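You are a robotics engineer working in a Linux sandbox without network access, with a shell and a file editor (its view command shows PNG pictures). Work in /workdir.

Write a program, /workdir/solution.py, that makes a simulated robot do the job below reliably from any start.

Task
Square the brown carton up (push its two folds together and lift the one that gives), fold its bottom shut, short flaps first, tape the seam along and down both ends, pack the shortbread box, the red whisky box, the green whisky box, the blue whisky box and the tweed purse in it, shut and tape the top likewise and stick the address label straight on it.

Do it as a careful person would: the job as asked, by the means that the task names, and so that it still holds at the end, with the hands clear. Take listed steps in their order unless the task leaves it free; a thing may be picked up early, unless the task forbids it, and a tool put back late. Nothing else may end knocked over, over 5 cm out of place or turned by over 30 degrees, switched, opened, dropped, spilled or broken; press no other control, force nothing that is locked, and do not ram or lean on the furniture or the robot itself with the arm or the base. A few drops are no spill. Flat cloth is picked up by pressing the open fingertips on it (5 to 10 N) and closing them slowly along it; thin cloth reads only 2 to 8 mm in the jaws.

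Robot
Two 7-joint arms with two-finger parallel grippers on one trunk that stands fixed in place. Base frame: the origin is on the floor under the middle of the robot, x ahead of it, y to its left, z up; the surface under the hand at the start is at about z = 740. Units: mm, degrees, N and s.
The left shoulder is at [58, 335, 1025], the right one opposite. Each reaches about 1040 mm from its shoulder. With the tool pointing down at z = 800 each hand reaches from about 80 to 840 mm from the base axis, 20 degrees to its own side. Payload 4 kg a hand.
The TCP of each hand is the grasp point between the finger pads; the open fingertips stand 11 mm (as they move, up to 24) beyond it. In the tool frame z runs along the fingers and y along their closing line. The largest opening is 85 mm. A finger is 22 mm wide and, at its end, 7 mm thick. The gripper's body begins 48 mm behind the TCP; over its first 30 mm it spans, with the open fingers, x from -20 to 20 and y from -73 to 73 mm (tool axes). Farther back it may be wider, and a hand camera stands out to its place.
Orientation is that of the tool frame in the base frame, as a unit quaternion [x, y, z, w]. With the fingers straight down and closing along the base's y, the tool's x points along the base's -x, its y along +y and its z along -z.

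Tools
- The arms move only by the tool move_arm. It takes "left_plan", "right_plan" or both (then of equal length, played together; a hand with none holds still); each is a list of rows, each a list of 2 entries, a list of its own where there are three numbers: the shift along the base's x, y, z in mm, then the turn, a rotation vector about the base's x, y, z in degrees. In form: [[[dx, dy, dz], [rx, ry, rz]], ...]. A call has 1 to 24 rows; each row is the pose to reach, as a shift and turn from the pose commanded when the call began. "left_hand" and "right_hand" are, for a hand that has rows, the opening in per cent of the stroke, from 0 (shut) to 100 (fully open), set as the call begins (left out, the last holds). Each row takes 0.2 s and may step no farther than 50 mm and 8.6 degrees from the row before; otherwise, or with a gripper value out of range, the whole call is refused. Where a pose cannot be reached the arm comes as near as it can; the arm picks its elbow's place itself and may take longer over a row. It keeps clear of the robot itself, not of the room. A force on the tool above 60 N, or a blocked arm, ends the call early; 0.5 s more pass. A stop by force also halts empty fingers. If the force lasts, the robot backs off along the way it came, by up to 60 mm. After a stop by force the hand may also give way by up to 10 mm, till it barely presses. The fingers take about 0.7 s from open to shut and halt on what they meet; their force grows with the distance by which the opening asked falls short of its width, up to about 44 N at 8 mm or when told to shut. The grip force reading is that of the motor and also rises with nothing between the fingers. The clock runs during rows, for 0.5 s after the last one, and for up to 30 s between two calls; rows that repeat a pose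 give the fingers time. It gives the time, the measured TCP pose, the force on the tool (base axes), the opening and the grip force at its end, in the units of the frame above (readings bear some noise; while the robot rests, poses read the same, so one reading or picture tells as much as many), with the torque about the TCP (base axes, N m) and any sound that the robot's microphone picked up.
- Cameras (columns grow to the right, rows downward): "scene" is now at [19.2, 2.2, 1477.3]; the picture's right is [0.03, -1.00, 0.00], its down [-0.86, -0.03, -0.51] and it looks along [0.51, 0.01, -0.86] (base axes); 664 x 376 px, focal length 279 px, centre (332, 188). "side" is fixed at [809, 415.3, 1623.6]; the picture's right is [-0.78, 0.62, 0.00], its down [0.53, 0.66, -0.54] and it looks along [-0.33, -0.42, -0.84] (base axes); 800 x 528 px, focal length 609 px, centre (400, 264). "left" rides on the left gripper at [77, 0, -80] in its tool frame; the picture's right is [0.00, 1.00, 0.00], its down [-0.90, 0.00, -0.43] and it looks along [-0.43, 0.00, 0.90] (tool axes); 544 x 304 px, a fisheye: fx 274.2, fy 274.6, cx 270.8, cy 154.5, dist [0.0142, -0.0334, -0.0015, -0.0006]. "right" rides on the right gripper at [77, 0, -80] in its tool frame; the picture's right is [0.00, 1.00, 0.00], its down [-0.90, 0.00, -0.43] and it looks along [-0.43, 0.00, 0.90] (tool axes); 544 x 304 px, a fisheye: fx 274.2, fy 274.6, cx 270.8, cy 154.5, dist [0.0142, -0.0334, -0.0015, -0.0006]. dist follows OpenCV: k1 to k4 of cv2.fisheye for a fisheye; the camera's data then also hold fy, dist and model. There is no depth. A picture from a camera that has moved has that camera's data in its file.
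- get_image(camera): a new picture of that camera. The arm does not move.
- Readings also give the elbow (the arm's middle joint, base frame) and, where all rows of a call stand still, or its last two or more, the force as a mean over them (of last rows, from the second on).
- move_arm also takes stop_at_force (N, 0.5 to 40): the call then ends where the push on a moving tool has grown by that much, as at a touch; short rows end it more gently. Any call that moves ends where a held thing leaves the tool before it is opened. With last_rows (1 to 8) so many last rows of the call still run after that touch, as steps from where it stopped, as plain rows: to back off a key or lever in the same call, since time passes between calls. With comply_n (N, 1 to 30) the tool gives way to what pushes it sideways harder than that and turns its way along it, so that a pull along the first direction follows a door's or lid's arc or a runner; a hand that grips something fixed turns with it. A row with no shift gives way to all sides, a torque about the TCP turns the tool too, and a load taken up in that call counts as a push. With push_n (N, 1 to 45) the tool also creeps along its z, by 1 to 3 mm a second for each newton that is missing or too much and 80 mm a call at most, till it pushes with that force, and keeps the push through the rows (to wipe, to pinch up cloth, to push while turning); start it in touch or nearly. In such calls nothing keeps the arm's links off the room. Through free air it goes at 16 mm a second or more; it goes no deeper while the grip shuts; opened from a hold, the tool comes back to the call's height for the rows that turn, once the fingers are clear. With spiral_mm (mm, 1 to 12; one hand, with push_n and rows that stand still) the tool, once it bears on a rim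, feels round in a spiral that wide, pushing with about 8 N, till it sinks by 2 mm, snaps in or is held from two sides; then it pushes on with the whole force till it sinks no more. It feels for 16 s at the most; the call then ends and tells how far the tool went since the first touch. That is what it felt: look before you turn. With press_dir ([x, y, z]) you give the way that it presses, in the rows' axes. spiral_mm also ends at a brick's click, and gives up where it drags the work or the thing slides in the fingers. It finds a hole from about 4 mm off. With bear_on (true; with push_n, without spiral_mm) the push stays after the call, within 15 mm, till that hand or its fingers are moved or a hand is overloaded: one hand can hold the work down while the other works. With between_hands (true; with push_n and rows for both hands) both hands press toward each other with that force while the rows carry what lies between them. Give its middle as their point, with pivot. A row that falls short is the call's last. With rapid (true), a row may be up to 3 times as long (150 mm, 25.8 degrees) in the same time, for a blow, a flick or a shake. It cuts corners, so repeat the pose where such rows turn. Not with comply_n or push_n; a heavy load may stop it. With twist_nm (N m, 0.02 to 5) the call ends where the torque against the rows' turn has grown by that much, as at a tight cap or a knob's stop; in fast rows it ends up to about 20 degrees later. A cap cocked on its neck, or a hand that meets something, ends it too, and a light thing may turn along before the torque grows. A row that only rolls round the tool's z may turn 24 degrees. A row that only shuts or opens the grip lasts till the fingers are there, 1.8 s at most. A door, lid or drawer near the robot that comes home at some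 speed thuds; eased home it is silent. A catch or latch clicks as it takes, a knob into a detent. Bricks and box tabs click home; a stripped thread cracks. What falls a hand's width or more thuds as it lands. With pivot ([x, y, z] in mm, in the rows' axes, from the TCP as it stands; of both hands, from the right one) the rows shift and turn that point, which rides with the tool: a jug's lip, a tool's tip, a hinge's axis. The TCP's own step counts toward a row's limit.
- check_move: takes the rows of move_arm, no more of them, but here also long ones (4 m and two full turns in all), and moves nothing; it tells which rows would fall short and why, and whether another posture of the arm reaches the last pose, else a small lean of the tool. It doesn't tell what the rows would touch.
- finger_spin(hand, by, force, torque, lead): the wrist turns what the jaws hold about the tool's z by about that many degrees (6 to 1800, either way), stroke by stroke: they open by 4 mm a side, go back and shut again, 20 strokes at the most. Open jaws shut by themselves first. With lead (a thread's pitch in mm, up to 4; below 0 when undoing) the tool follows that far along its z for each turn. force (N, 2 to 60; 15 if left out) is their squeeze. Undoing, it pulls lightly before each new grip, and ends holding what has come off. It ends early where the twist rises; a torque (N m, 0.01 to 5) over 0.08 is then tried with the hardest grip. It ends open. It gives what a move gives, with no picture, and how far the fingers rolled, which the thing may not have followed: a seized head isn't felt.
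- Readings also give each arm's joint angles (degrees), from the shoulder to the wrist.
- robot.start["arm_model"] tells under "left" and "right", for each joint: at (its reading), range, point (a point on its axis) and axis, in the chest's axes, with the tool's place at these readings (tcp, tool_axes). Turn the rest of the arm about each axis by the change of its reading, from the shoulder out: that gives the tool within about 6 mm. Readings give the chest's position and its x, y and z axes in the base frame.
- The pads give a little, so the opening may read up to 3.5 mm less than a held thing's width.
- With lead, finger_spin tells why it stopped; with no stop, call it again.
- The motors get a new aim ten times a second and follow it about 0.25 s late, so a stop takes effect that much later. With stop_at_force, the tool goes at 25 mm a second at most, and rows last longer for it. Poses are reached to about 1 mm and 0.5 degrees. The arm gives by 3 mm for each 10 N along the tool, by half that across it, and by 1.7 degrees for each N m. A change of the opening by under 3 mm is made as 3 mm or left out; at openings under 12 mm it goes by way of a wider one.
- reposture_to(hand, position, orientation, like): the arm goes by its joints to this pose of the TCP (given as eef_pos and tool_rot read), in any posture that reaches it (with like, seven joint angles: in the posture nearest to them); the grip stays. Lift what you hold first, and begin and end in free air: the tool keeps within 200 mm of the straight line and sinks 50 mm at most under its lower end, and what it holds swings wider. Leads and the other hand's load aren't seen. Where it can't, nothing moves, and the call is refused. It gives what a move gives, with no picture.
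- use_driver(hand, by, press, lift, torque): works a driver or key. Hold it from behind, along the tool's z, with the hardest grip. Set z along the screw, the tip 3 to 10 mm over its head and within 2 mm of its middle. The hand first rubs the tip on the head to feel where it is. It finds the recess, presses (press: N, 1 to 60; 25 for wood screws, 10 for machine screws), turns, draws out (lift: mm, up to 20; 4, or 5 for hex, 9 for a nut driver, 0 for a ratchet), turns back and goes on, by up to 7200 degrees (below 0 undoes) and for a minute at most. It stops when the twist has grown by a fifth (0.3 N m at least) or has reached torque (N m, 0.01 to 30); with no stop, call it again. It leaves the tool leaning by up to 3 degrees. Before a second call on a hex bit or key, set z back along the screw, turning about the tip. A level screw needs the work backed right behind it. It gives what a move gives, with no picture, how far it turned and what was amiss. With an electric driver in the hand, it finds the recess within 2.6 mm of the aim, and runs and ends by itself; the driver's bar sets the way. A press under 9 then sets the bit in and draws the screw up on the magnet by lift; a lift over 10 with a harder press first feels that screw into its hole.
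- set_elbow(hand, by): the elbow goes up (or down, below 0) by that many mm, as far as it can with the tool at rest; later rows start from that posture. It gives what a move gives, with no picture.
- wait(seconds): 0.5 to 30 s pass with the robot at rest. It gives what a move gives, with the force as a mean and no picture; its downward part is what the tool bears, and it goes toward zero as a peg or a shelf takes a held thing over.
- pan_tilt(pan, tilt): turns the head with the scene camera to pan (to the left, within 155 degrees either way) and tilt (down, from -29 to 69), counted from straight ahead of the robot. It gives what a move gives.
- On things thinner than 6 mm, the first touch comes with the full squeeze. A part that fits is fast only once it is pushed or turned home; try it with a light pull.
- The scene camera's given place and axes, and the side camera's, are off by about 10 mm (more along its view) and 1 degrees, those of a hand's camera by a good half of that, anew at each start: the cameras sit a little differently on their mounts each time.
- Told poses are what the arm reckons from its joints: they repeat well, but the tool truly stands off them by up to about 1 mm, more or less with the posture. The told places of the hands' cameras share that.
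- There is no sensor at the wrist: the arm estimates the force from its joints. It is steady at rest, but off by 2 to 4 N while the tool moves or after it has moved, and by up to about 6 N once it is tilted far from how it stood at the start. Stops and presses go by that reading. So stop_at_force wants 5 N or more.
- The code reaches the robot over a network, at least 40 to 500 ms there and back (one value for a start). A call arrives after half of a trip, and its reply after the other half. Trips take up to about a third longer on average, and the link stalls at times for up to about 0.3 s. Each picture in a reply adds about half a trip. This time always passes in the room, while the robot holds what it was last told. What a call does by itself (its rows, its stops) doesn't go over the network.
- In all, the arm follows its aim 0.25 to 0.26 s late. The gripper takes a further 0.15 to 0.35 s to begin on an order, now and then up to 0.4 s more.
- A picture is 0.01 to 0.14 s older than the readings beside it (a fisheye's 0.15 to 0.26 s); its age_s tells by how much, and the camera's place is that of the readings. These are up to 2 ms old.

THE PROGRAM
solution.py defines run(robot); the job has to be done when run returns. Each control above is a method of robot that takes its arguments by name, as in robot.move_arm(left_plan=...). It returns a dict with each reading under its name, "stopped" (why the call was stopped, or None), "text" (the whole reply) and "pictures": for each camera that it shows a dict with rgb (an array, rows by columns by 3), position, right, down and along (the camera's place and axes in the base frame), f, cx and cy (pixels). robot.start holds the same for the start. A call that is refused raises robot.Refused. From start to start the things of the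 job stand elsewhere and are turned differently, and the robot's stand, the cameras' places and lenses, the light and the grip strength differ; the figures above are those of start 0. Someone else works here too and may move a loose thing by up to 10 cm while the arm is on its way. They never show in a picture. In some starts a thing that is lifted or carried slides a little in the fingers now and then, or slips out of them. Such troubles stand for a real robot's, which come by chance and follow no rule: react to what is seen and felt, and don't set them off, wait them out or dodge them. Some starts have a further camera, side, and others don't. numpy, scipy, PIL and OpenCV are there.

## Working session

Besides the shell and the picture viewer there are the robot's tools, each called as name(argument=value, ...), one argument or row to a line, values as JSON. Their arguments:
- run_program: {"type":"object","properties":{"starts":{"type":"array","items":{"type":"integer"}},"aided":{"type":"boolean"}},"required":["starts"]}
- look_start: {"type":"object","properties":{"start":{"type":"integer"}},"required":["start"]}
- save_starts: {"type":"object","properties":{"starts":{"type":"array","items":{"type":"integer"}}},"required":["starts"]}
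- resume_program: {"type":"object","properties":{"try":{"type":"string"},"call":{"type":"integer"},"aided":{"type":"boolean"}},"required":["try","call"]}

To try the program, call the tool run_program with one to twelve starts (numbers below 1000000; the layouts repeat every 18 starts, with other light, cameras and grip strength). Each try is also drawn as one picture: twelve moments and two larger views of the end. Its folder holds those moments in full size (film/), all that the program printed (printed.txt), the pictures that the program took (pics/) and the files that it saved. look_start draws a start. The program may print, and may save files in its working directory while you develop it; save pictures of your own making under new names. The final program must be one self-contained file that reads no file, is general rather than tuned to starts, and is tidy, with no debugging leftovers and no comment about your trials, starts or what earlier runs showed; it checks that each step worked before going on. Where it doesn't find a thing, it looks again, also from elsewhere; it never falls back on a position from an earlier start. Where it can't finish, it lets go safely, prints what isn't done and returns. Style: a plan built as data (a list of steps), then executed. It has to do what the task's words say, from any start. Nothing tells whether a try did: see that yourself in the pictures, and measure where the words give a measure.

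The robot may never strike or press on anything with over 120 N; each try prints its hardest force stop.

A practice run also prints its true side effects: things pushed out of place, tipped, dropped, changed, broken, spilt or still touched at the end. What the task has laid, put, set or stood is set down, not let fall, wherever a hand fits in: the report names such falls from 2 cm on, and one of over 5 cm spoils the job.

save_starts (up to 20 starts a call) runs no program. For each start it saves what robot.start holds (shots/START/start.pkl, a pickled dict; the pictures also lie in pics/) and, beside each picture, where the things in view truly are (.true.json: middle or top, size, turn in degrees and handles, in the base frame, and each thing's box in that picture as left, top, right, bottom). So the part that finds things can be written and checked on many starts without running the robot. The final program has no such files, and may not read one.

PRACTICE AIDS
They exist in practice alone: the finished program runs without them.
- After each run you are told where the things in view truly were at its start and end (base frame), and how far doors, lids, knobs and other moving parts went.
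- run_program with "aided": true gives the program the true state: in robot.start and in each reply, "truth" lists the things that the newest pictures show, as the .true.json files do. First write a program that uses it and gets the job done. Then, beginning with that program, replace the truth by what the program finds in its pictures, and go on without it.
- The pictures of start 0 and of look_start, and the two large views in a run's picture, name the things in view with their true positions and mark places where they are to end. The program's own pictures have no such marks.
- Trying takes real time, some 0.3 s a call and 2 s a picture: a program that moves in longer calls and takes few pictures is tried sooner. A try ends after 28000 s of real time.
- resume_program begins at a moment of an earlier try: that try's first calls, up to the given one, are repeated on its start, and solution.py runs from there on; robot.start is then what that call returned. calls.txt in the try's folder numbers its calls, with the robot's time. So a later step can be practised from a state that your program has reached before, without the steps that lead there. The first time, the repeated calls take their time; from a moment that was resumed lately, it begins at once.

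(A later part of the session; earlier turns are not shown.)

View /workdir/v/a.png

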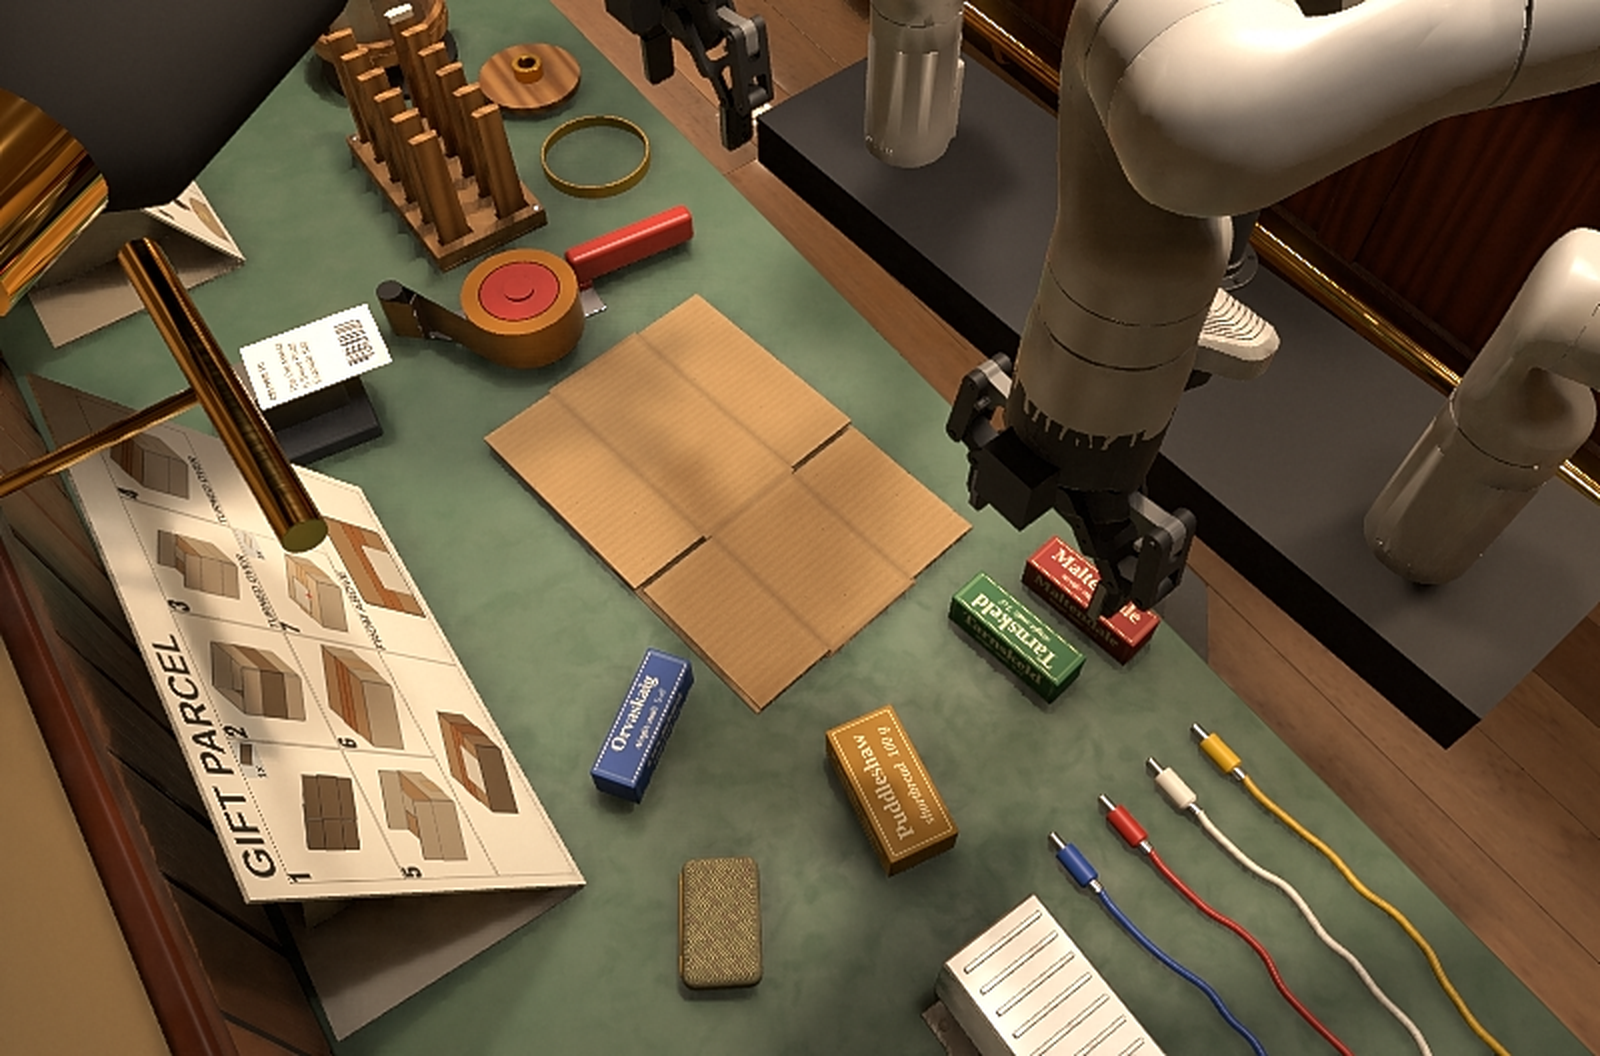

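View /workdir/v/b.png

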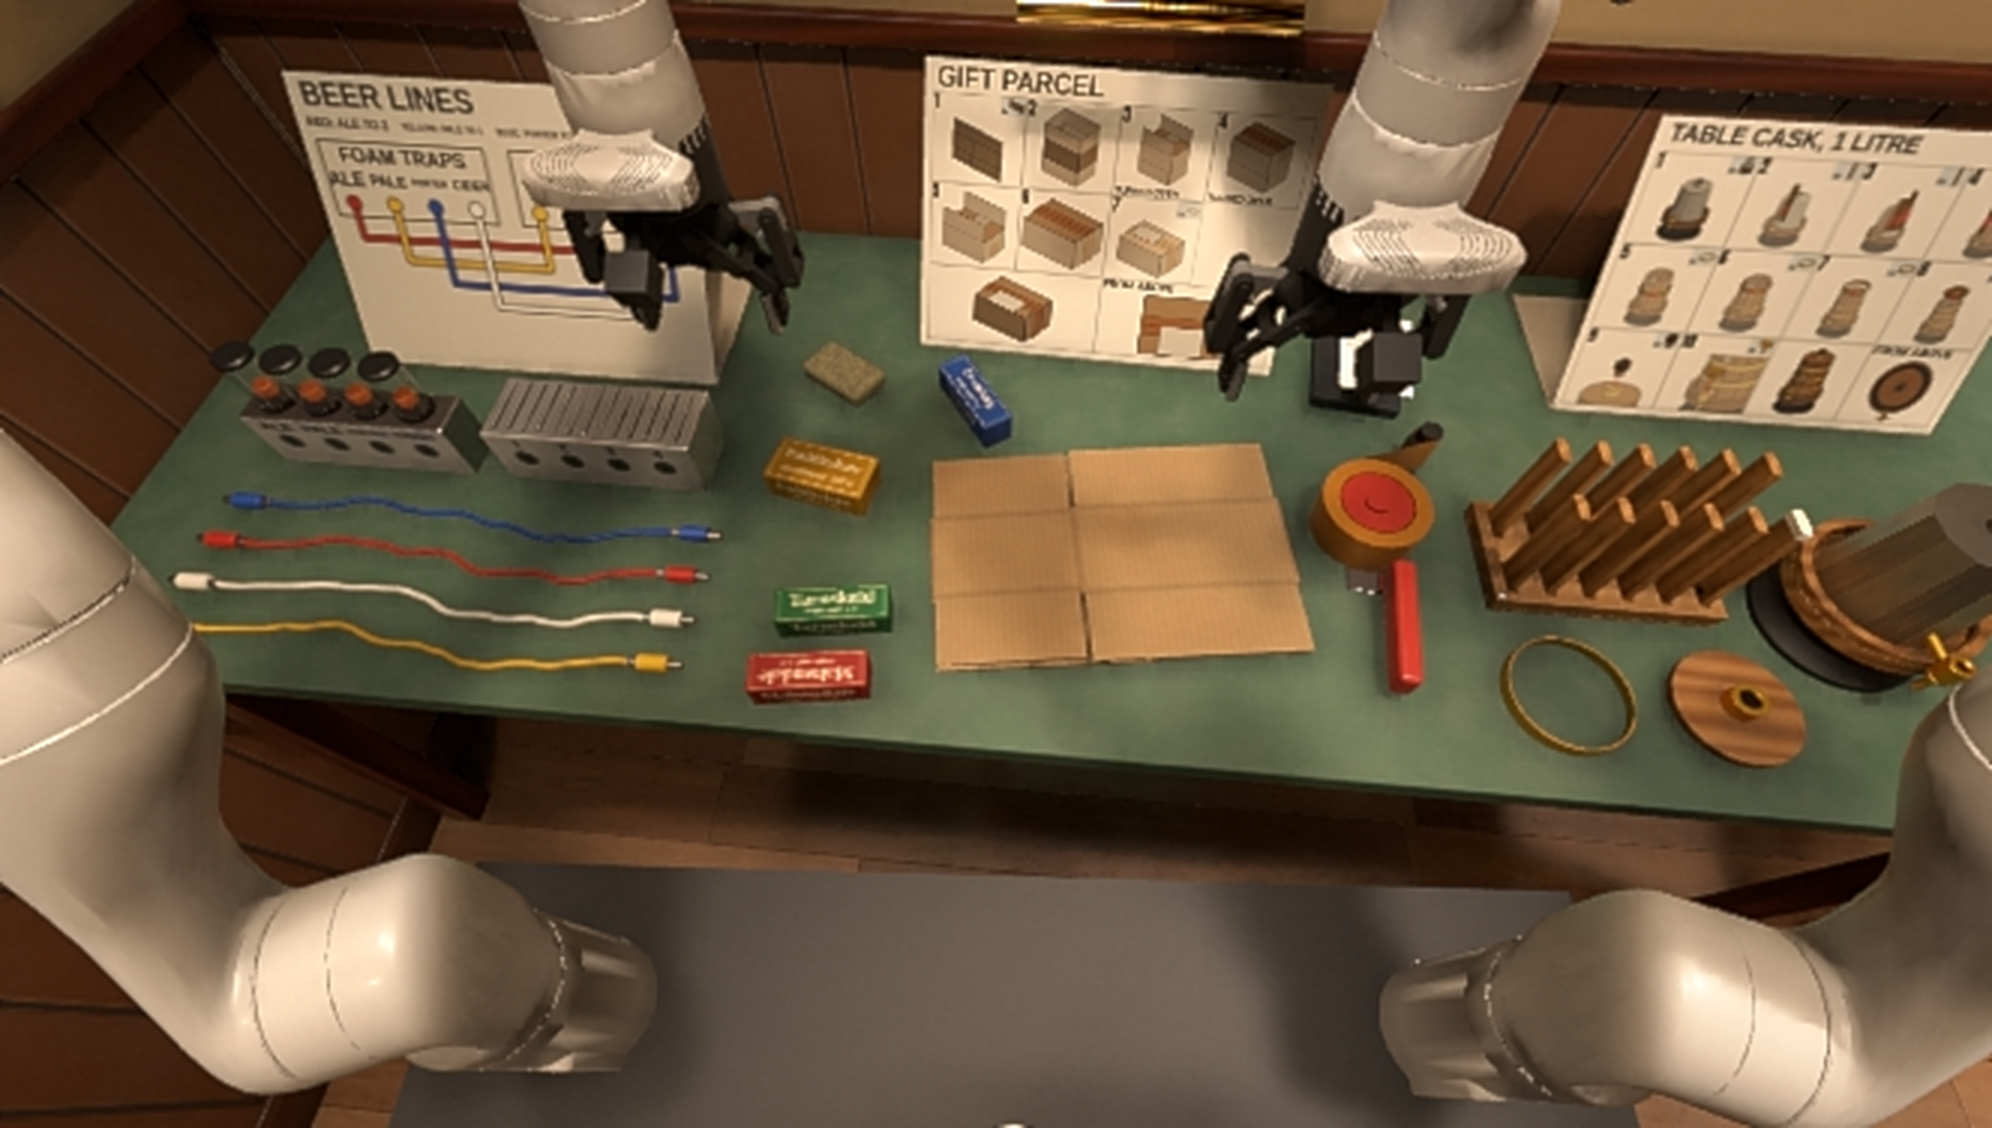

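View /workdir/v/c.png

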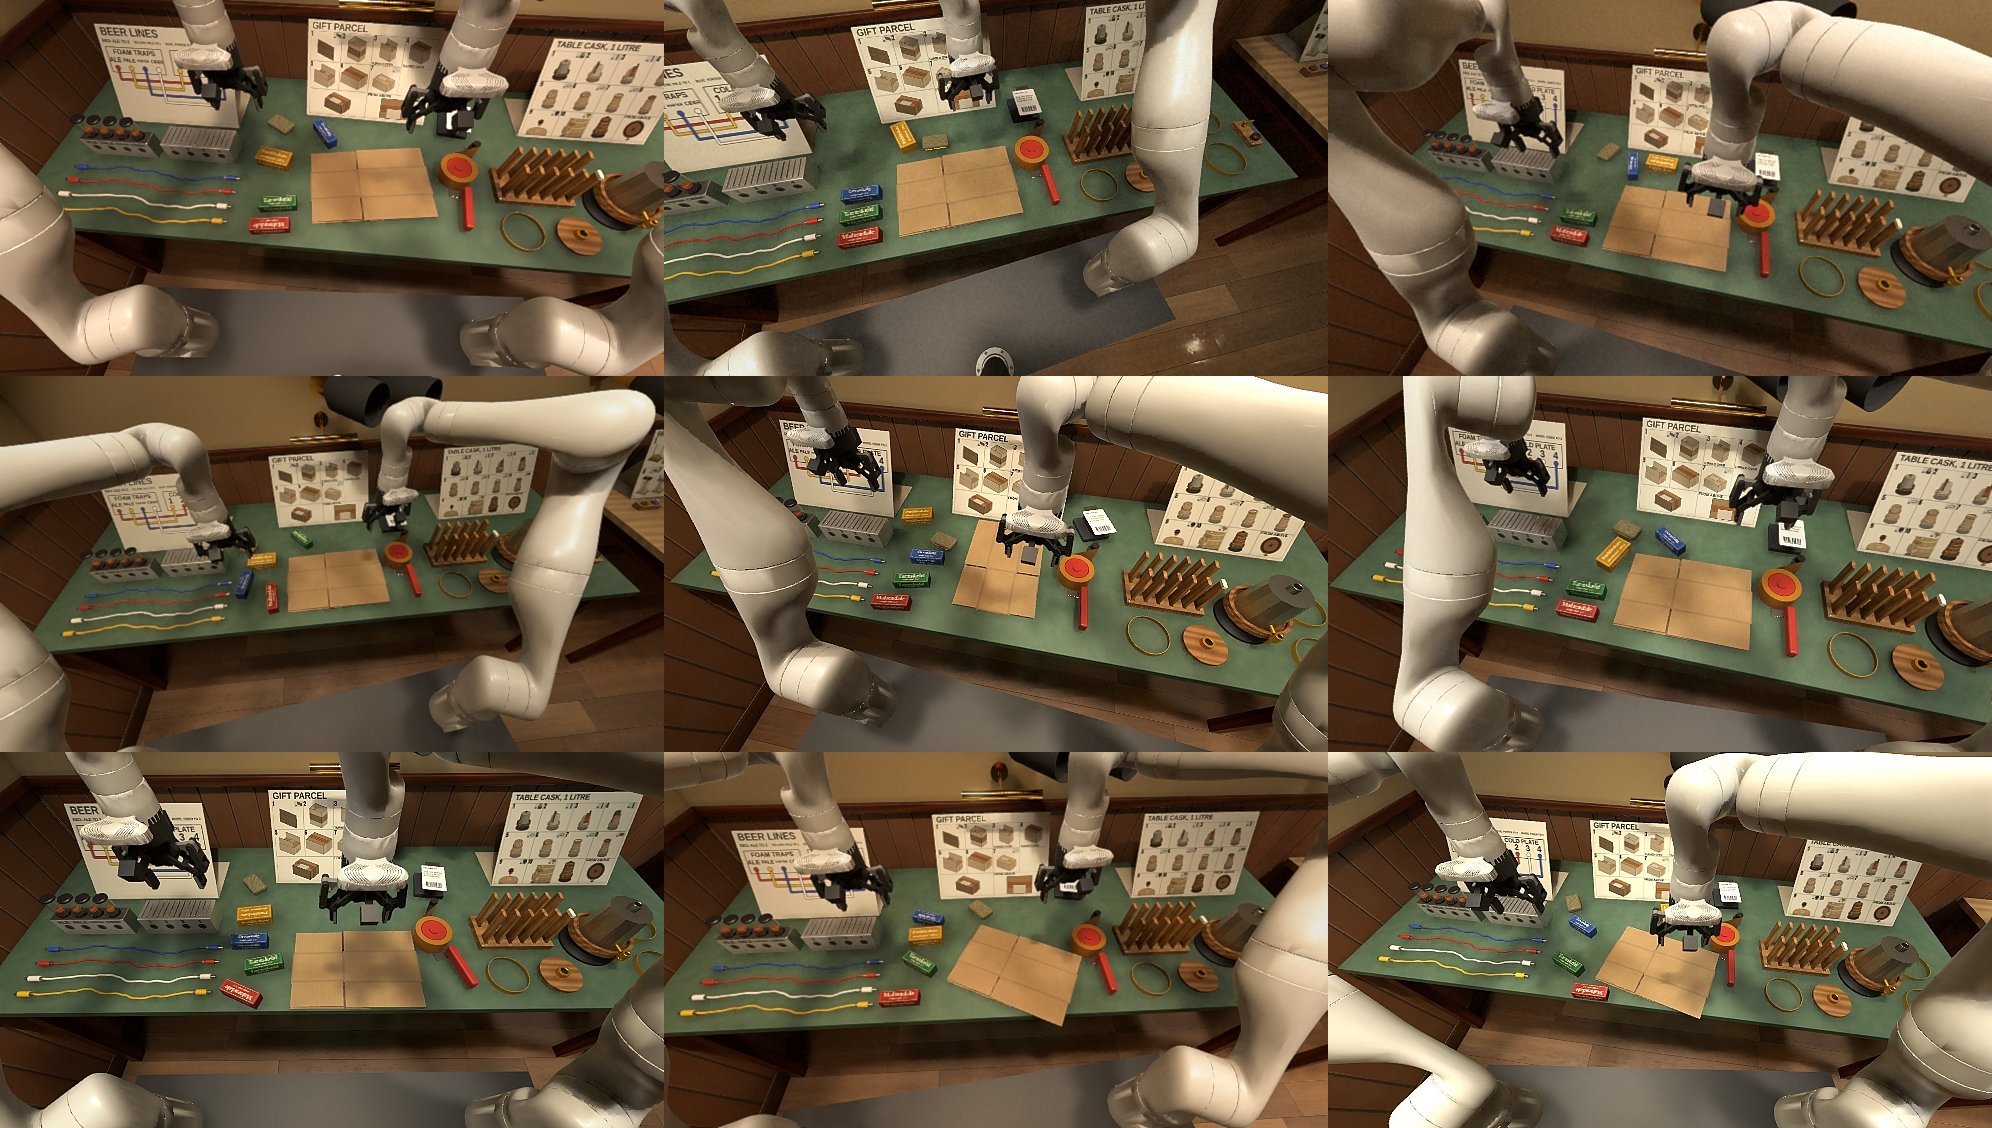

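View /workdir/v/d.png

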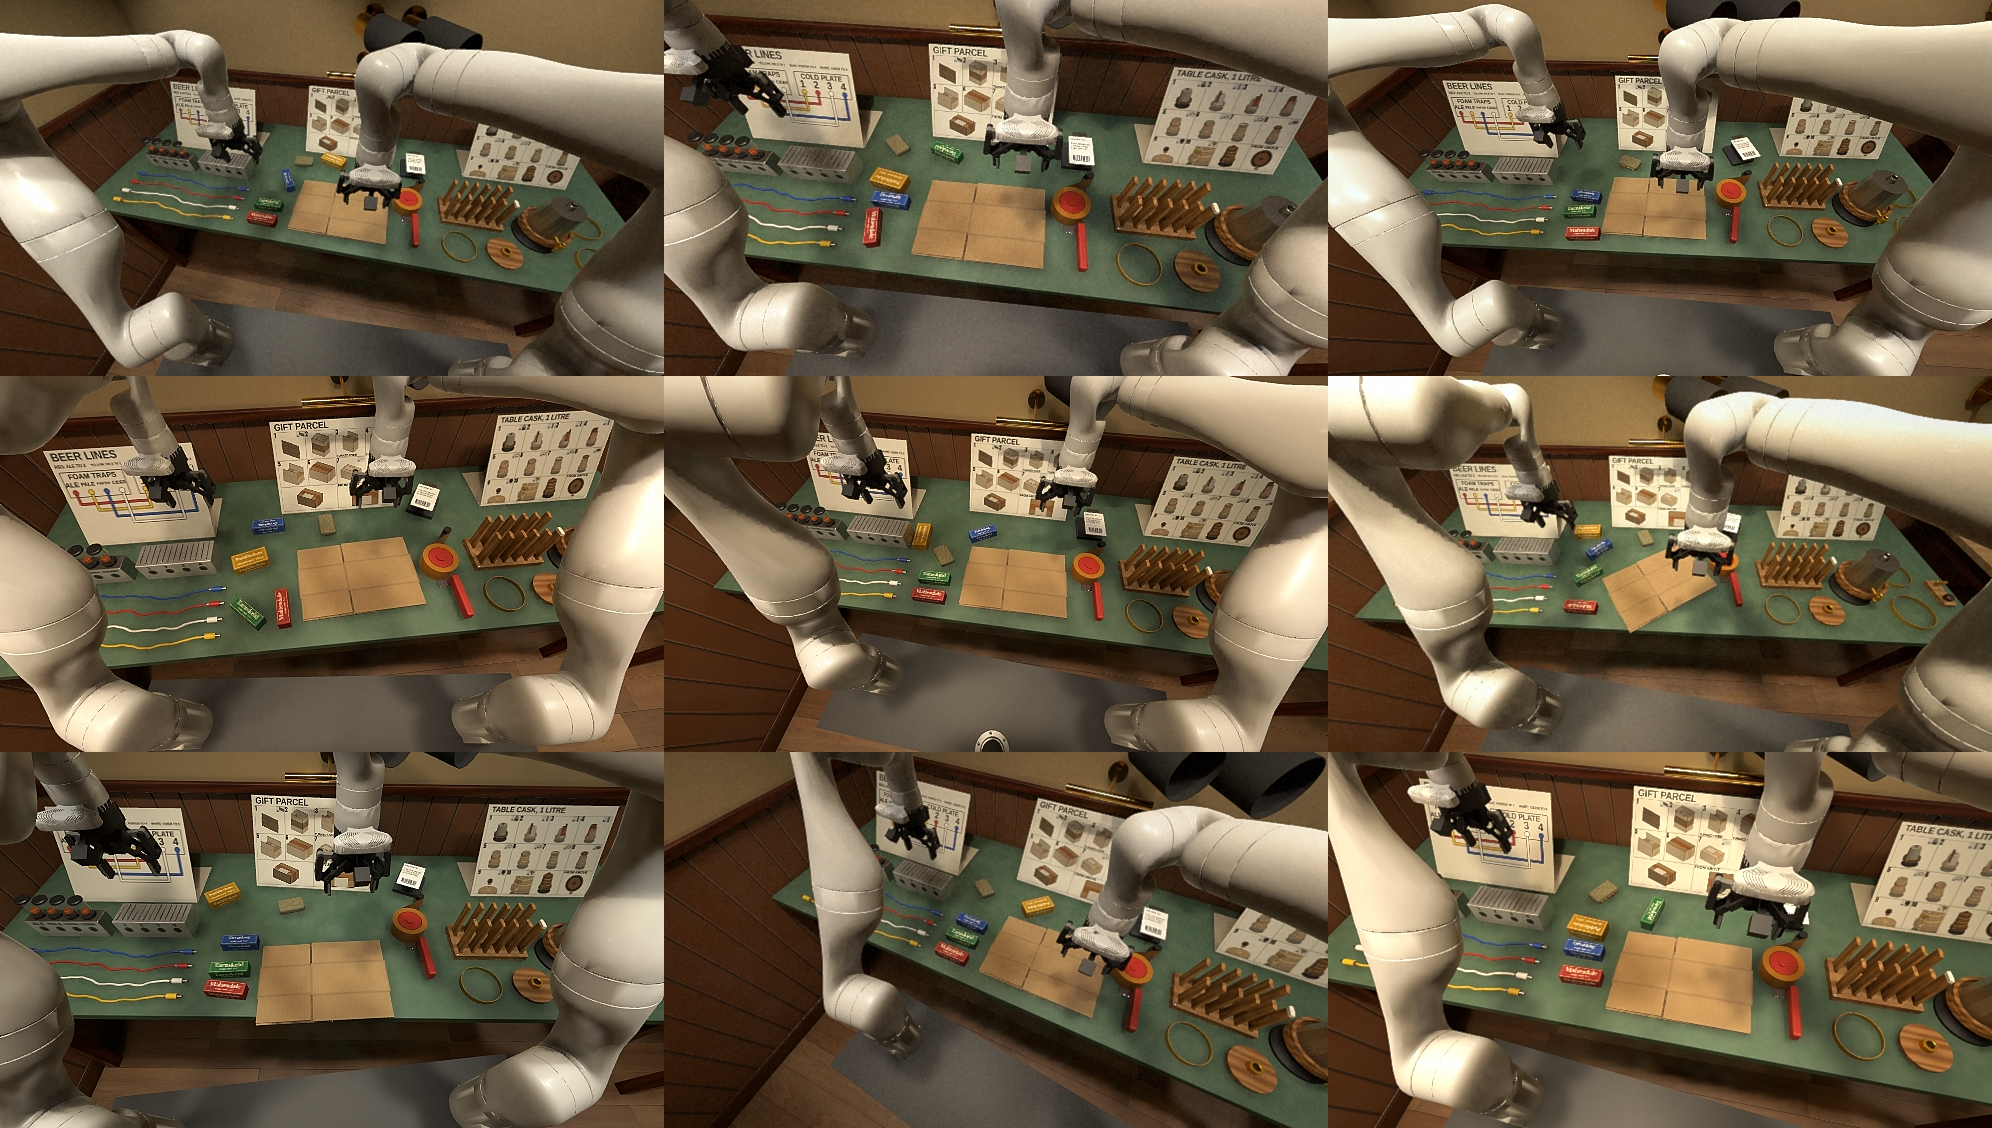

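```bash
cd /workdir; cat > tab.py <<'E'
import json,glob,pickle,sys
for i in map(int,sys.argv[1:]):
    th={}
    for f in glob.glob(f'shots/{i}/pics/*.true.json'):
        for t in json.load(open(f))['things']:
            if 'connector' in t['name']: continue
            th[(t['name'],tuple(t.get('centre',t.get('top'))))]=t
    d=pickle.load(open(f'shots/{i}/start.pkl','rb'))
    print('==',i,list(d['pictures']),d['left_eef_pos'],d['right_eef_pos'],d['chest position'],d['head pan, tilt'])
    for k in sorted(th):
        t=th[k]
        if 'flap' in k[0]: continue
        print('  ',k[0],k[1],t.get('size',''),t.get('yaw',''),t.get('foot_top_z',''),t.get('handles',''),t.get('pivot',''),t.get('now',''))
E
python3 tab.py 0 1 2 3 4 5 6 7 8 9 10 11 12 13 14 15 16 17 | sed 's/\.0//g'
```

```text
== 0 ['scene', 'right', 'left', 'side'] [490.9, 234.9, 1055.9] [423.7, -179.1, 1068.6] [-0.1, 0.1, 1025] [1.7, 59.2]
   address label (710, -386, 815) [76, 114, 0] -101 [814, 816]   
   brown carton (483, -17, 742) [220, 101, 4] -86 [740, 743]   
   brown carton back wall (495, -167, 751)     [503, -276, 749] 178
   brown carton inside (439, -21, 818) [208, 138] -86    
   red tape gun (486, -361, 769) [307, 125, 58] -9 [740, 798] [[391, -363, 769]]  
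   shortbread box (566, 215, 758) [110, 55, 36] -105 [740, 776]   
   tweed purse (722, 212, 752) [90, 56, 24] 54 [740, 764]   
   whisky box (333, 197, 758) [110, 36, 36] 94 [740, 776]   
   whisky box (403, 183, 758) [110, 36, 36] -85 [740, 776]   
   whisky box (678, 57, 758) [110, 36, 36] -149 [740, 776]   
== 1 ['scene', 'right', 'left', 'side'] [552.4, 296.6, 988.6] [531.5, -113, 986.4] [0.1, 0.2, 1024.8] [-16.5, 61.4]
   address label (657, -332, 815) [76, 114, 0] -95 [814, 816]   
   brown carton (442, 50, 742) [220, 101, 4] -95 [740, 743]   
   brown carton back wall (428, -99, 751)     [417, -209, 749] 178
   brown carton inside (397, 54, 818) [208, 138] -95    
   brown carton right wall (424, -134, 744)     [431, -59, 743] 2
   red tape gun (438, -291, 769) [307, 125, 58] -5 [740, 798] [[343, -299, 769]]  
   shortbread box (674, 105, 758) [110, 55, 36] 13 [740, 776]   
   tweed purse (627, 5, 752) [90, 56, 24] -96 [740, 764]   
   whisky box (348, 270, 758) [110, 36, 36] -96 [740, 776]   
   whisky box (417, 263, 758) [110, 36, 36] -94 [740, 776]   
   whisky box (487, 257, 758) [110, 36, 36] -97 [740, 776]   
== 2 ['scene', 'right', 'left', 'side'] [454.1, 452.3, 1029.8] [375.6, 9.9, 1056.2] [-0, 0, 1024.8] [14.3, 51.1]
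   address label (770, -147, 815) [76, 114, 0] -87 [814, 816]   
   brown carton (503, 200, 742) [220, 101, 4] -87 [740, 743]   
   brown carton back wall (510, 51, 751)     [516, -59, 749] 178
   brown carton inside (458, 198, 818) [208, 138] -87    
   brown carton right wall (512, 15, 744)     [508, 90, 743] 2
   shortbread box (741, 212, 758) [110, 55, 36] 91 [740, 776]   
   tweed purse (761, 431, 752) [90, 56, 24] -17 [740, 764]   
   whisky box (379, 404, 758) [110, 36, 36] -88 [740, 776]   
   whisky box (448, 408, 758) [110, 36, 36] -86 [740, 776]   
   whisky box (706, 312, 758) [110, 36, 36] 17 [740, 776]   
== 3 ['scene', 'right', 'left', 'side'] [516.4, 169.3, 997.6] [554.5, -292.6, 983.5] [-0.1, -0, 1024.8] [-11.8, 51.2]
   address label (769, -447, 815) [76, 114, 0] -97 [814, 816]   
   brown carton (564, -60, 742) [220, 101, 4] -97 [740, 743]   
   brown carton back wall (546, -208, 751)     [533, -318, 749] 178
   brown carton inside (519, -54, 818) [208, 138] -97    
   red tape gun (552, -400, 769) [307, 125, 58] -7 [740, 798] [[457, -406, 769]]  
   shortbread box (694, 136, 758) [110, 55, 36] -95 [740, 776]   
   tweed purse (798, 201, 752) [90, 56, 24] -124 [740, 764]   
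   whisky box (513, 110, 758) [110, 36, 36] 0 [740, 776]   
   whisky box (597, 207, 758) [110, 36, 36] 163 [740, 776]   
   whisky box (784, -35, 758) [110, 36, 36] 32 [740, 776]   
== 4 ['scene', 'right', 'left', 'side'] [483.4, 505.5, 1048.9] [374.5, 38.7, 1038.6] [0, 0, 1024.7] [14, 53.6]
   address label (765, -155, 815) [76, 114, 0] -64 [814, 816]   
   brown carton (480, 131, 742) [220, 101, 4] 4 [740, 743]   
   brown carton inside (483, 87, 818) [208, 138] 4    
   brown carton left wall (445, 129, 748)     [520, 134, 749] 2
   shortbread box (680, 500, 758) [110, 55, 36] -70 [740, 776]   
   tweed purse (592, 363, 752) [90, 56, 24] -105 [740, 764]   
   whisky box (317, 423, 758) [110, 36, 36] -78 [740, 776]   
   whisky box (405, 397, 758) [110, 36, 36] -74 [740, 776]   
   whisky box (504, 387, 758) [110, 36, 36] -80 [740, 776]   
== 5 ['scene', 'right', 'left', 'side'] [567, 445.1, 985.6] [442.5, -124.1, 1078] [-0, 0, 1024.6] [7.5, 54.5]
   address label (675, -300, 815) [76, 114, 0] -94 [814, 816]   
   brown carton (451, 76, 742) [220, 101, 4] -94 [740, 743]   
   brown carton back wall (441, -73, 751)     [433, -183, 749] 178
   brown carton inside (407, 79, 818) [208, 138] -94    
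   brown carton right wall (438, -109, 744)     [444, -34, 743] 2
   red tape gun (456, -265, 769) [307, 125, 58] -4 [740, 798] [[361, -275, 769]]  
   shortbread box (559, 239, 758) [110, 55, 36] -25 [740, 776]   
   tweed purse (674, 221, 752) [90, 56, 24] -114 [740, 764]   
   whisky box (352, 294, 758) [110, 36, 36] -94 [740, 776]   
   whisky box (422, 289, 758) [110, 36, 36] -92 [740, 776]   
   whisky box (638, 70, 758) [110, 36, 36] -131 [740, 776]   
== 6 ['scene', 'right', 'left', 'side'] [450.5, 304.5, 1082.2] [372.9, -49.9, 1067.9] [0.2, 0.1, 1024.9] [0.2, 54.1]
   address label (749, -342, 815) [76, 114, 0] -99 [814, 816]   
   brown carton (448, 8, 742) [220, 101, 4] -90 [740, 743]   
   brown carton back wall (447, -142, 751)     [447, -252, 749] 178
   brown carton inside (404, 8, 818) [208, 138] -90    
   brown carton left wall (448, 43, 748)     [448, -32, 749] 2
   shortbread box (636, 251, 758) [110, 55, 36] 98 [740, 776]   
   tweed purse (789, 277, 752) [90, 56, 24] 38 [740, 764]   
   whisky box (360, 249, 758) [110, 36, 36] 66 [740, 776]   
   whisky box (452, 199, 758) [110, 36, 36] -78 [740, 776]   
   whisky box (534, 253, 758) [110, 36, 36] -87 [740, 776]   
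== 7 ['scene', 'right', 'left', 'side'] [497.9, 217.8, 1050.6] [486.2, -244.2, 1025.1] [0.1, 0, 1024.7] [-7.7, 52]
   address label (778, -406, 815) [76, 114, 0] -106 [814, 816]   
   brown carton (506, -77, 742) [220, 101, 4] -122 [740, 743]   
   brown carton back wall (427, -205, 751)     [369, -298, 749] 178
   brown carton inside (468, -54, 818) [208, 138] -122    
   brown carton right wall (409, -235, 744)     [448, -171, 743] 2
   red tape gun (488, -399, 769) [307, 125, 58] -5 [740, 798] [[394, -409, 769]]  
   shortbread box (630, 142, 758) [110, 55, 36] -91 [740, 776]   
   tweed purse (738, -56, 752) [90, 56, 24] -144 [740, 764]   
   whisky box (406, 213, 758) [110, 36, 36] -94 [740, 776]   
   whisky box (519, 160, 758) [110, 36, 36] -128 [740, 776]   
   whisky box (711, 135, 758) [110, 36, 36] 67 [740, 776]   
== 8 ['scene', 'right', 'left', 'side'] [429.9, 333.5, 1068.3] [373.7, -43.1, 1036.6] [-0.1, 0.1, 1024.8] [0.8, 52.4]
   address label (796, -270, 815) [76, 114, 0] -91 [814, 816]   
   brown carton back wall (453, -63, 751)     [414, -166, 749] 178
   brown carton inside (465, 93, 818) [208, 138] -111    
   brown carton right wall (441, -96, 744)     [468, -25, 743] 2
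   shortbread box (706, -25, 758) [110, 55, 36] -172 [740, 776]   
   tweed purse (772, 371, 752) [90, 56, 24] 23 [740, 764]   
   whisky box (372, 222, 758) [110, 36, 36] 84 [740, 776]   
   whisky box (474, 318, 758) [110, 36, 36] -120 [740, 776]   
   whisky box (642, 304, 758) [110, 36, 36] -123 [740, 776]   
== 9 ['scene', 'right', 'left', 'side'] [515.4, 357.3, 1009.1] [374.8, -31.7, 1044.6] [0, -0.1, 1024.8] [7.2, 50.1]
   address label (786, -260, 815) [76, 114, 0] -94 [814, 816]   
   brown carton (559, 115, 742) [220, 101, 4] -94 [740, 743]   
   brown carton inside (515, 118, 818) [208, 138] -94    
   brown carton left wall (561, 150, 748)     [557, 75, 749] 2
   shortbread box (816, 100, 758) [110, 55, 36] -112 [740, 776]   
   tweed purse (803, 240, 752) [90, 56, 24] 94 [740, 764]   
   whisky box (459, 332, 758) [110, 36, 36] -94 [740, 776]   
   whisky box (529, 328, 758) [110, 36, 36] -92 [740, 776]   
   whisky box (668, 284, 758) [110, 36, 36] 28 [740, 776]   
== 10 ['scene', 'right', 'left', 'side'] [455.2, 569.8, 1061.2] [375.8, -18.4, 1041.3] [0.1, -0, 1024.8] [5, 57.3]
   address label (631, -218, 815) [76, 114, 0] -91 [814, 816]   
   brown carton (389, 147, 742) [220, 101, 4] -91 [740, 743]   
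   brown carton back wall (385, -3, 751)     [383, -113, 749] 178
   brown carton inside (344, 148, 818) [208, 138] -91    
   red tape gun (410, -193, 769) [307, 125, 58] -1 [740, 798] [[316, -209, 769]]  
   shortbread box (490, 382, 758) [110, 55, 36] 77 [740, 776]   
   tweed purse (648, 407, 752) [90, 56, 24] 45 [740, 764]   
   whisky box (327, 381, 758) [110, 36, 36] -165 [740, 776]   
   whisky box (419, 356, 758) [110, 36, 36] -93 [740, 776]   
   whisky box (626, 224, 758) [110, 36, 36] 68 [740, 776]   
== 11 ['scene', 'right', 'left', 'side'] [523.9, 345.6, 994.5] [376, -10.7, 1022.5] [0, -0.1, 1024.7] [5, 54.2]
   address label (739, -281, 815) [76, 114, 0] -70 [814, 816]   
   brown carton (479, 141, 742) [220, 101, 4] -90 [740, 743]   
   brown carton back wall (479, -9, 751)     [479, -119, 749] 178
   brown carton inside (435, 141, 818) [208, 138] -90    
   brown carton left wall (479, 176, 748)     [479, 101, 749] 2
   shortbread box (685, 18, 758) [110, 55, 36] -166 [740, 776]   
   tweed purse (683, 195, 752) [90, 56, 24] -112 [740, 764]   
   whisky box (340, 303, 758) [110, 36, 36] -85 [740, 776]   
   whisky box (424, 339, 758) [110, 36, 36] -84 [740, 776]   
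   whisky box (491, 332, 758) [110, 36, 36] -94 [740, 776]   
== 12 ['scene', 'right', 'left', 'side'] [525, 342.7, 1007.1] [529.2, -123.1, 993.4] [-0.1, 0.2, 1024.6] [-0.2, 56.1]
   address label (736, -338, 815) [76, 114, 0] -116 [814, 816]   
   brown carton (452, -11, 742) [220, 101, 4] -83 [740, 743]   
   brown carton back wall (471, -160, 751)     [484, -269, 749] 178
   brown carton inside (408, -17, 818) [208, 138] -83    
   brown carton left wall (448, 23, 748)     [457, -51, 749] 2
   shortbread box (515, 255, 758) [110, 55, 36] -69 [740, 776]   
   tweed purse (670, 10, 752) [90, 56, 24] 10 [740, 764]   
   whisky box (335, 237, 758) [110, 36, 36] -129 [740, 776]   
   whisky box (348, 138, 758) [110, 36, 36] 10 [740, 776]   
   whisky box (660, 213, 758) [110, 36, 36] 98 [740, 776]   
== 13 ['scene', 'right', 'left', 'side'] [449.1, 393.2, 1044.7] [536.7, -81.8, 1019.6] [-0, -0, 1025] [10.2, 56.2]
   address label (708, -263, 815) [76, 114, 0] -87 [814, 816]   
   brown carton (441, 85, 742) [220, 101, 4] -87 [740, 743]   
   brown carton back wall (448, -65, 751)     [453, -175, 749] 178
   brown carton inside (397, 83, 818) [208, 138] -87    
   red tape gun (486, -253, 769) [307, 125, 58] 3 [740, 798] [[393, -275, 769]]  
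   shortbread box (562, 400, 758) [110, 55, 36] -172 [740, 776]   
   tweed purse (494, 293, 752) [90, 56, 24] -140 [740, 764]   
   whisky box (318, 290, 758) [110, 36, 36] -88 [740, 776]   
   whisky box (388, 293, 758) [110, 36, 36] -86 [740, 776]   
   whisky box (622, 166, 758) [110, 36, 36] -57 [740, 776]   
== 14 ['scene', 'right', 'left', 'side'] [499.1, 407.1, 1017.6] [376, -14.3, 1050.1] [0, 0.1, 1025] [8.8, 51.4]
   address label (842, -158, 815) [76, 114, 0] -102 [814, 816]   
   brown carton (482, 162, 742) [220, 101, 4] -51 [740, 743]   
   brown carton inside (447, 134, 818) [208, 138] -51    
   shortbread box (742, 459, 758) [110, 55, 36] -78 [740, 776]   
   tweed purse (750, 201, 752) [90, 56, 24] 32 [740, 764]   
   whisky box (373, 352, 758) [110, 36, 36] 95 [740, 776]   
   whisky box (511, 377, 758) [110, 36, 36] -44 [740, 776]   
   whisky box (647, 376, 758) [110, 36, 36] -37 [740, 776]   
== 15 ['scene', 'right', 'left', 'side'] [524.1, 354.5, 1080.9] [449.7, -96, 1063.4] [-0, 0, 1025] [-6.7, 53.3]
   address label (754, -369, 815) [76, 114, 0] -119 [814, 816]   
   brown carton (419, 43, 742) [220, 101, 4] -93 [740, 743]   
   brown carton back wall (412, -107, 751)     [407, -217, 749] 178
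   brown carton inside (375, 45, 818) [208, 138] -93    
   shortbread box (775, 290, 758) [110, 55, 36] -63 [740, 776]   
   tweed purse (711, 54, 752) [90, 56, 24] 100 [740, 764]   
   whisky box (402, 238, 758) [110, 36, 36] -102 [740, 776]   
   whisky box (466, 235, 758) [110, 36, 36] -93 [740, 776]   
   whisky box (562, 213, 758) [110, 36, 36] -93 [740, 776]   
== 16 ['scene', 'right', 'left', 'side'] [501.6, 560.6, 979.8] [376.9, -2.1, 981.4] [0.1, -0, 1024.8] [28.3, 56.5]
   address label (745, -172, 815) [76, 114, 0] -86 [814, 816]   
   brown carton (469, 168, 742) [220, 101, 4] -86 [740, 743]   
   brown carton back wall (480, 19, 751)     [489, -91, 749] 178
   brown carton inside (425, 165, 818) [208, 138] -86    
   brown carton right wall (483, -17, 744)     [477, 58, 743] 2
   shortbread box (665, 208, 758) [110, 55, 36] 137 [740, 776]   
   tweed purse (657, 433, 752) [90, 56, 24] -124 [740, 764]   
   whisky box (340, 369, 758) [110, 36, 36] -86 [740, 776]   
   whisky box (409, 374, 758) [110, 36, 36] -84 [740, 776]   
   whisky box (479, 379, 758) [110, 36, 36] -87 [740, 776]   
== 17 ['scene', 'right', 'left', 'side'] [506.5, 556.6, 1030] [374, -39.7, 1083.8] [-0.1, 0.1, 1024.9] [14.1, 53.3]
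   address label (712, -205, 815) [76, 114, 0] -86 [814, 816]   
   brown carton (436, 135, 742) [220, 101, 4] -86 [740, 743]   
   brown carton back wall (447, -14, 751)     [455, -124, 749] 178
   brown carton inside (391, 132, 818) [208, 138] -86    
   brown carton right wall (449, -49, 744)     [444, 26, 743] 2
   line chart (719, 753, 873) [420, 193, 265] -86 [740, 1005]   
   shortbread box (523, 366, 758) [110, 55, 36] 89 [740, 776]   
   tweed purse (680, 380, 752) [90, 56, 24] -28 [740, 764]   
   whisky box (367, 321, 758) [110, 36, 36] -84 [740, 776]   
   whisky box (446, 347, 758) [110, 36, 36] -87 [740, 776]   
   whisky box (630, 197, 758) [110, 36, 36] 173 [740, 776]   
```

```bash
cd /workdir; cat > lib0.py <<'E'
import numpy as np, json, pickle, time
from scipy.spatial.transform import Rotation as Rot, Slerp
np.set_printoptions(precision=1, suppress=True, linewidth=160)
def A(*a): return np.array(a if len(a)>1 else a[0], float)
def unit(v): v=A(v); return v/np.linalg.norm(v)
def frame(z, y=None, x=None):
    z=unit(z)
    if y is not None:
        y=A(y); y=unit(y-z*(y@z)); x=np.cross(y,z)
    else:
        x=A(x); x=unit(x-z*(x@z)); y=np.cross(z,x)
    return np.c_[x,y,z]
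def rot(axis,deg): return Rot.from_rotvec(unit(axis)*np.radians(deg)).as_matrix()
def rz(d): return rot([0,0,1],d)
DOWN=frame([0,0,-1],y=[0,1,0])
class R:
    def __init__(s,robot):
        s.r=robot; s.last=robot.start; s.cmd={}
        for h in ('left','right'): s.sync(h)
    def pose(s,h):
        return A(s.last[h+'_eef_pos']), Rot.from_quat(s.last[h+'_tool_rot']).as_matrix()
    def sync(s,h): s.cmd[h]=s.pose(h)
    def show(s,tag=''):
        l=s.last
        for h in ('left','right'):
            print(tag,h[0],'t',l['time'],l[h+'_eef_pos'],'F',l[h+'_ft_force'],'w',l[h+'_grip_width'],'q',l[h+'_joint angles'],l['stopped'] or '')
    def go(s,left=None,right=None,lh=None,rh=None,step=40,deg=7,hold=0,**kw):
        tg={h:(v if isinstance(v,list) else [v]) for h,v in (('left',left),('right',right)) if v is not None}
        n=len(next(iter(tg.values())))
        cur={h:s.cmd[h] for h in tg}; rows={h:[] for h in tg}
        for i in range(n):
            nx={h:(A(tg[h][i][0]) if tg[h][i][0] is not None else cur[h][0], tg[h][i][1] if tg[h][i][1] is not None else cur[h][1]) for h in tg}
            k=1
            for h in tg:
                k=max(k,int(np.ceil(np.linalg.norm(nx[h][0]-cur[h][0])/step)),int(np.ceil(np.degrees(Rot.from_matrix(nx[h][1]@cur[h][1].T).magnitude())/deg)))
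            for h in tg:
                rv=Rot.from_matrix(nx[h][1]@cur[h][1].T).as_rotvec()
                for j in range(1,k+1):
                    rows[h].append((cur[h][0]+(nx[h][0]-cur[h][0])*j/k, Rot.from_rotvec(rv*j/k).as_matrix()@cur[h][1]))
            cur=nx
        for h in tg: rows[h]+= [rows[h][-1]]*hold
        N=len(next(iter(rows.values())))
        for a in range(0,N,24):
            args=dict(kw)
            for h in tg:
                p0,R0=s.cmd[h]
                args[h+'_plan']=[[(p-p0).tolist(),np.degrees(Rot.from_matrix(Rm@R0.T).as_rotvec()).tolist()] for p,Rm in rows[h][a:a+24]]
            if a==0:
                if lh is not None: args['left_hand']=lh
                if rh is not None: args['right_hand']=rh
            s.last=s.r.move_arm(**args)
            for h in tg: s.cmd[h]=rows[h][a:a+24][-1]
            if s.last['stopped']:
                print('STOP',s.last['stopped'])
                for h in tg: s.sync(h)
                break
        return s.last
    def pic(s,c):
        r=s.r.get_image(camera=c); s.lastpic=r; return r['pictures'][c]
E
cat > t1.py <<'E'
def run(robot):
    r=R(robot)
    for t in robot.start['truth']: print(t)
    t0=time.time()
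    # camera looks at the card
    Rm=frame([0.55,0,-0.83],y=[0,1,0])
    x=r.go(right=([640,-150,1000],Rm))
    print(x['text']); print(x.keys(), list(x['pictures']), time.time()-t0)
    r.pic('right'); print(r.lastpic['text'], r.lastpic.keys())
    for y,z in ((-40,950),(-230,950),(-230,880),(-40,880)):
        r.go(right=([720,y,z],Rm)); r.pic('right'); r.show()
    r.go(right=([600,-300,950],DOWN))
    r.go(right=([720,-386,870],DOWN)); r.pic('right')
    r.go(right=([560,-360,850],DOWN)); r.pic('right')
    r.go(right=([460,-360,850],DOWN)); r.pic('right')
    r.go(right=([620,-360,820],DOWN)); r.pic('right')
    Rm=frame([0,-0.5,-0.87],x=[0,1,0])
    r.go(right=([600,-320,850],Rm)); r.pic('right'); r.show()
    r.go(right=([600,-320,800],Rm)); r.pic('right'); r.show()
    r.go(right=([480,-280,830],Rm)); r.pic('right'); r.show()
    r.go(right=([710,-300,870],Rm)); r.pic('right'); r.show()
    for t in r.lastpic['truth']: print(t)
E
cat lib0.py t1.py > solution.py
```

```text
(no output)
```

run_program(
  starts=[0],
  aided=true,
)

```text
start 0: the program ran to its end; ended at 28 s after 27 calls; force stops 0; side effects: none; picture: runs/002_start0/film.png
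truly, at the start (base frame, mm): brown carton middle [483.0, -17.0, 742.0], turned -86.0 degrees; shortbread box middle [566.0, 215.0, 758.0], turned -105.0 degrees; brown carton inside top [439.0, -21.0, 818.0], turned -86.0 degrees; whisky box middle [333.0, 197.0, 758.0], turned 94.0 degrees; whisky box middle [403.0, 183.0, 758.0], turned -85.0 degrees; whisky box middle [678.0, 57.0, 758.0], turned -149.0 degrees; tweed purse middle [722.0, 212.0, 752.0], turned 54.0 degrees; address label middle [710.0, -386.0, 815.0], turned -101.0 degrees; brown carton back bottom flap middle [406.0, -173.0, 751.0], turned to 0.0 degrees (shut 90.0, open 0.0); brown carton back wall middle [495.0, -167.0, 751.0], turned to 178.0 degrees (shut 90.0, open 0.0); blue connector middle [495.0, 341.0, 748.0], turned 176.0 degrees; red connector middle [445.0, 344.0, 748.0], turned 176.0 degrees; white connector middle [395.0, 347.0, 748.0], turned 176.0 degrees; brown carton back top flap middle [583.0, -160.0, 751.0], turned to 0.0 degrees (shut 90.0, open 0.0); yellow connector middle [348.0, 350.0, 748.0], turned 176.0 degrees; red tape gun middle [486.0, -361.0, 769.0], turned -9.0 degrees
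truly, at the end (base frame, mm): brown carton middle [483.0, -17.0, 742.0], turned -86.0 degrees; shortbread box middle [566.0, 215.0, 758.0], turned -105.0 degrees; brown carton inside top [439.0, -21.0, 818.0], turned -86.0 degrees; whisky box middle [333.0, 197.0, 758.0], turned 94.0 degrees; whisky box middle [403.0, 183.0, 758.0], turned -85.0 degrees; whisky box middle [678.0, 57.0, 758.0], turned -149.0 degrees; tweed purse middle [722.0, 212.0, 752.0], turned 54.0 degrees; address label middle [710.0, -386.0, 815.0], turned -101.0 degrees; label stand middle [735.0, -391.0, 777.0], turned -101.0 degrees; brown carton right top flap middle [582.0, -195.0, 744.0], turned to -0.0 degrees (shut 90.0, open 0.0); brown carton back top flap middle [583.0, -160.0, 751.0], turned to 0.0 degrees (shut 90.0, open 0.0); red tape gun middle [477.0, -372.0, 769.0], turned -4.0 degrees; leaflet middle [857.0, -92.0, 873.0], turned -95.0 degrees; oak stave middle [522.0, -491.0, 815.0], turned -4.0 degrees; brown carton back wall middle [495.0, -167.0, 751.0], turned to 178.0 degrees (shut 90.0, open 0.0); oak stave middle [519.0, -528.0, 815.0], turned -4.0 degrees
truly, parts that move: brown carton back bottom flap turns from 90 (shut) to 0 (open) degrees: 0 at the start, 0 to 0 on the way, 0 at the end; brown carton back wall turns from 90 (shut) to 0 (open) degrees: 178 at the start, 178 to 178 on the way, 178 at the end; brown carton back top flap turns from 90 (shut) to 0 (open) degrees: 0 at the start, 0 to 0 on the way, 0 at the end; brown carton front top flap turns from 90 (shut) to 0 (open) degrees: 0 at the start, 0 to 0 on the way, 0 at the end; brown carton left top flap turns from 90 (shut) to 0 (open) degrees: 0 at the start, 0 to 0 on the way, 0 at the end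; brown carton left wall turns from 90 (shut) to 0 (open) degrees: 2 at the start, 2 to 2 on the way, 2 at the end; brown carton right wall turns from 90 (shut) to 0 (open) degrees: 2 at the start, 2 to 2 on the way, 2 at the end; brown carton right bottom flap turns from 90 (shut) to 0 (open) degrees: -0 at the start, -0 to -0 on the way, -0 at the end
1, 42.3, 34.0, 86.0, 67.0] 
{'name': 'brown carton', 'centre': [483.0, -17.0, 742.0], 'size': [220.0, 101.0, 4.0], 'yaw': -86.0, 'tilt': 0, 'foot_top_z': [740.0, 743.0]}
{'name': 'shortbread box', 'centre': [566.0, 215.0, 758.0], 'size': [110.0, 55.0, 36.0], 'yaw': -105.0, 'tilt': 0, 'foot_top_z': [740.0, 776.0]}
{'name': 'brown carton inside', 'top': [439.0, -21.0, 818.0], 'size': [208.0, 138.0], 'yaw': -86.0}
{'name': 'whisky box', 'centre': [333.0, 197.0, 758.0], 'size': [110.0, 36.0, 36.0], 'yaw': 94.0, 'tilt': 0, 'foot_top_z': [740.0, 776.0]}
{'name': 'whisky box', 'centre': [403.0, 183.0, 758.0], 'size': [110.0, 36.0, 36.0], 'yaw': -85.0, 'tilt': 0, 'foot_top_z': [740.0, 776.0]}
{'name': 'whisky box', 'centre': [678.0, 57.0, 758.0], 'size': [110.0, 36.0, 36.0], 'yaw': -149.0, 'tilt': 0, 'foot_top_z': [740.0, 776.0]}
{'name': 'tweed purse', 'centre': [722.0, 212.0, 752.0], 'size': [90.0, 56.0, 24.0], 'yaw': 54.0, 'tilt': 0, 'foot_top_z': [740.0, 764.0]}
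{'name': 'address label', 'centre': [710.0, -386.0, 815.0], 'size': [76.0, 114.0, 0.0], 'yaw': -101.0, 'tilt': 0, 'foot_top_z': [814.0, 816.0]}
{'name': 'label stand', 'centre': [735.0, -391.0, 777.0], 'size': [100.0, 118.0, 75.0], 'yaw': -101.0, 'tilt': 0, 'foot_top_z': [740.0, 815.0]}
{'name': 'brown carton right top flap', 'centre': [582.0, -195.0, 744.0], 'handles': [[612.0, -193.0, 744.0]], 'moves': 'turns', 'axis': [0.08, -1.0, 0.03], 'pivot': [544.0, -198.0, 744.0], 'now': -0.0, 'shut_open': [90.0, 0.0]}
{'name': 'brown carton back top flap', 'centre': [583.0, -160.0, 751.0], 'handles': [[613.0, -158.0, 751.0]], 'moves': 'turns', 'axis': [-0.08, 1.0, 0.0], 'pivot': [545.0, -163.0, 751.0], 'now': 0.0, 'shut_open': [90.0, 0.0]}
{'name': 'red tape gun', 'centre': [477.0, -372.0, 769.0], 'size': [307.0, 125.0, 58.0], 'yaw': -4.0, 'tilt': 0, 'foot_top_z': [740.0, 798.0], 'handles': [[382.0, -382.0, 769.0]]}
{'name': 'leaflet', 'centre': [857.0, -92.0, 873.0], 'size': [420.0, 193.0, 265.0], 'yaw': -95.0, 'tilt': 0, 'foot_top_z': [740.0, 1005.0]}
{'name': 'oak stave', 'centre': [522.0, -491.0, 815.0], 'size': [34.0, 9.0, 140.0], 'yaw': -4.0, 'tilt': 0, 'foot_top_z': [745.0, 885.0]}
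{'name': 'brown carton back wall', 'centre': [495.0, -167.0, 751.0], 'moves': 'turns', 'axis': [-1.0, -0.08, 0.0], 'pivot': [503.0, -276.0, 749.0], 'now': 178.0, 'shut_open': [90.0, 0.0]}
{'name': 'oak stave', 'centre': [519.0, -528.0, 815.0], 'size': [34.0, 9.0, 140.0], 'yaw': -4.0, 'tilt': 0, 'foot_top_z': [745.0, 885.0]}
```

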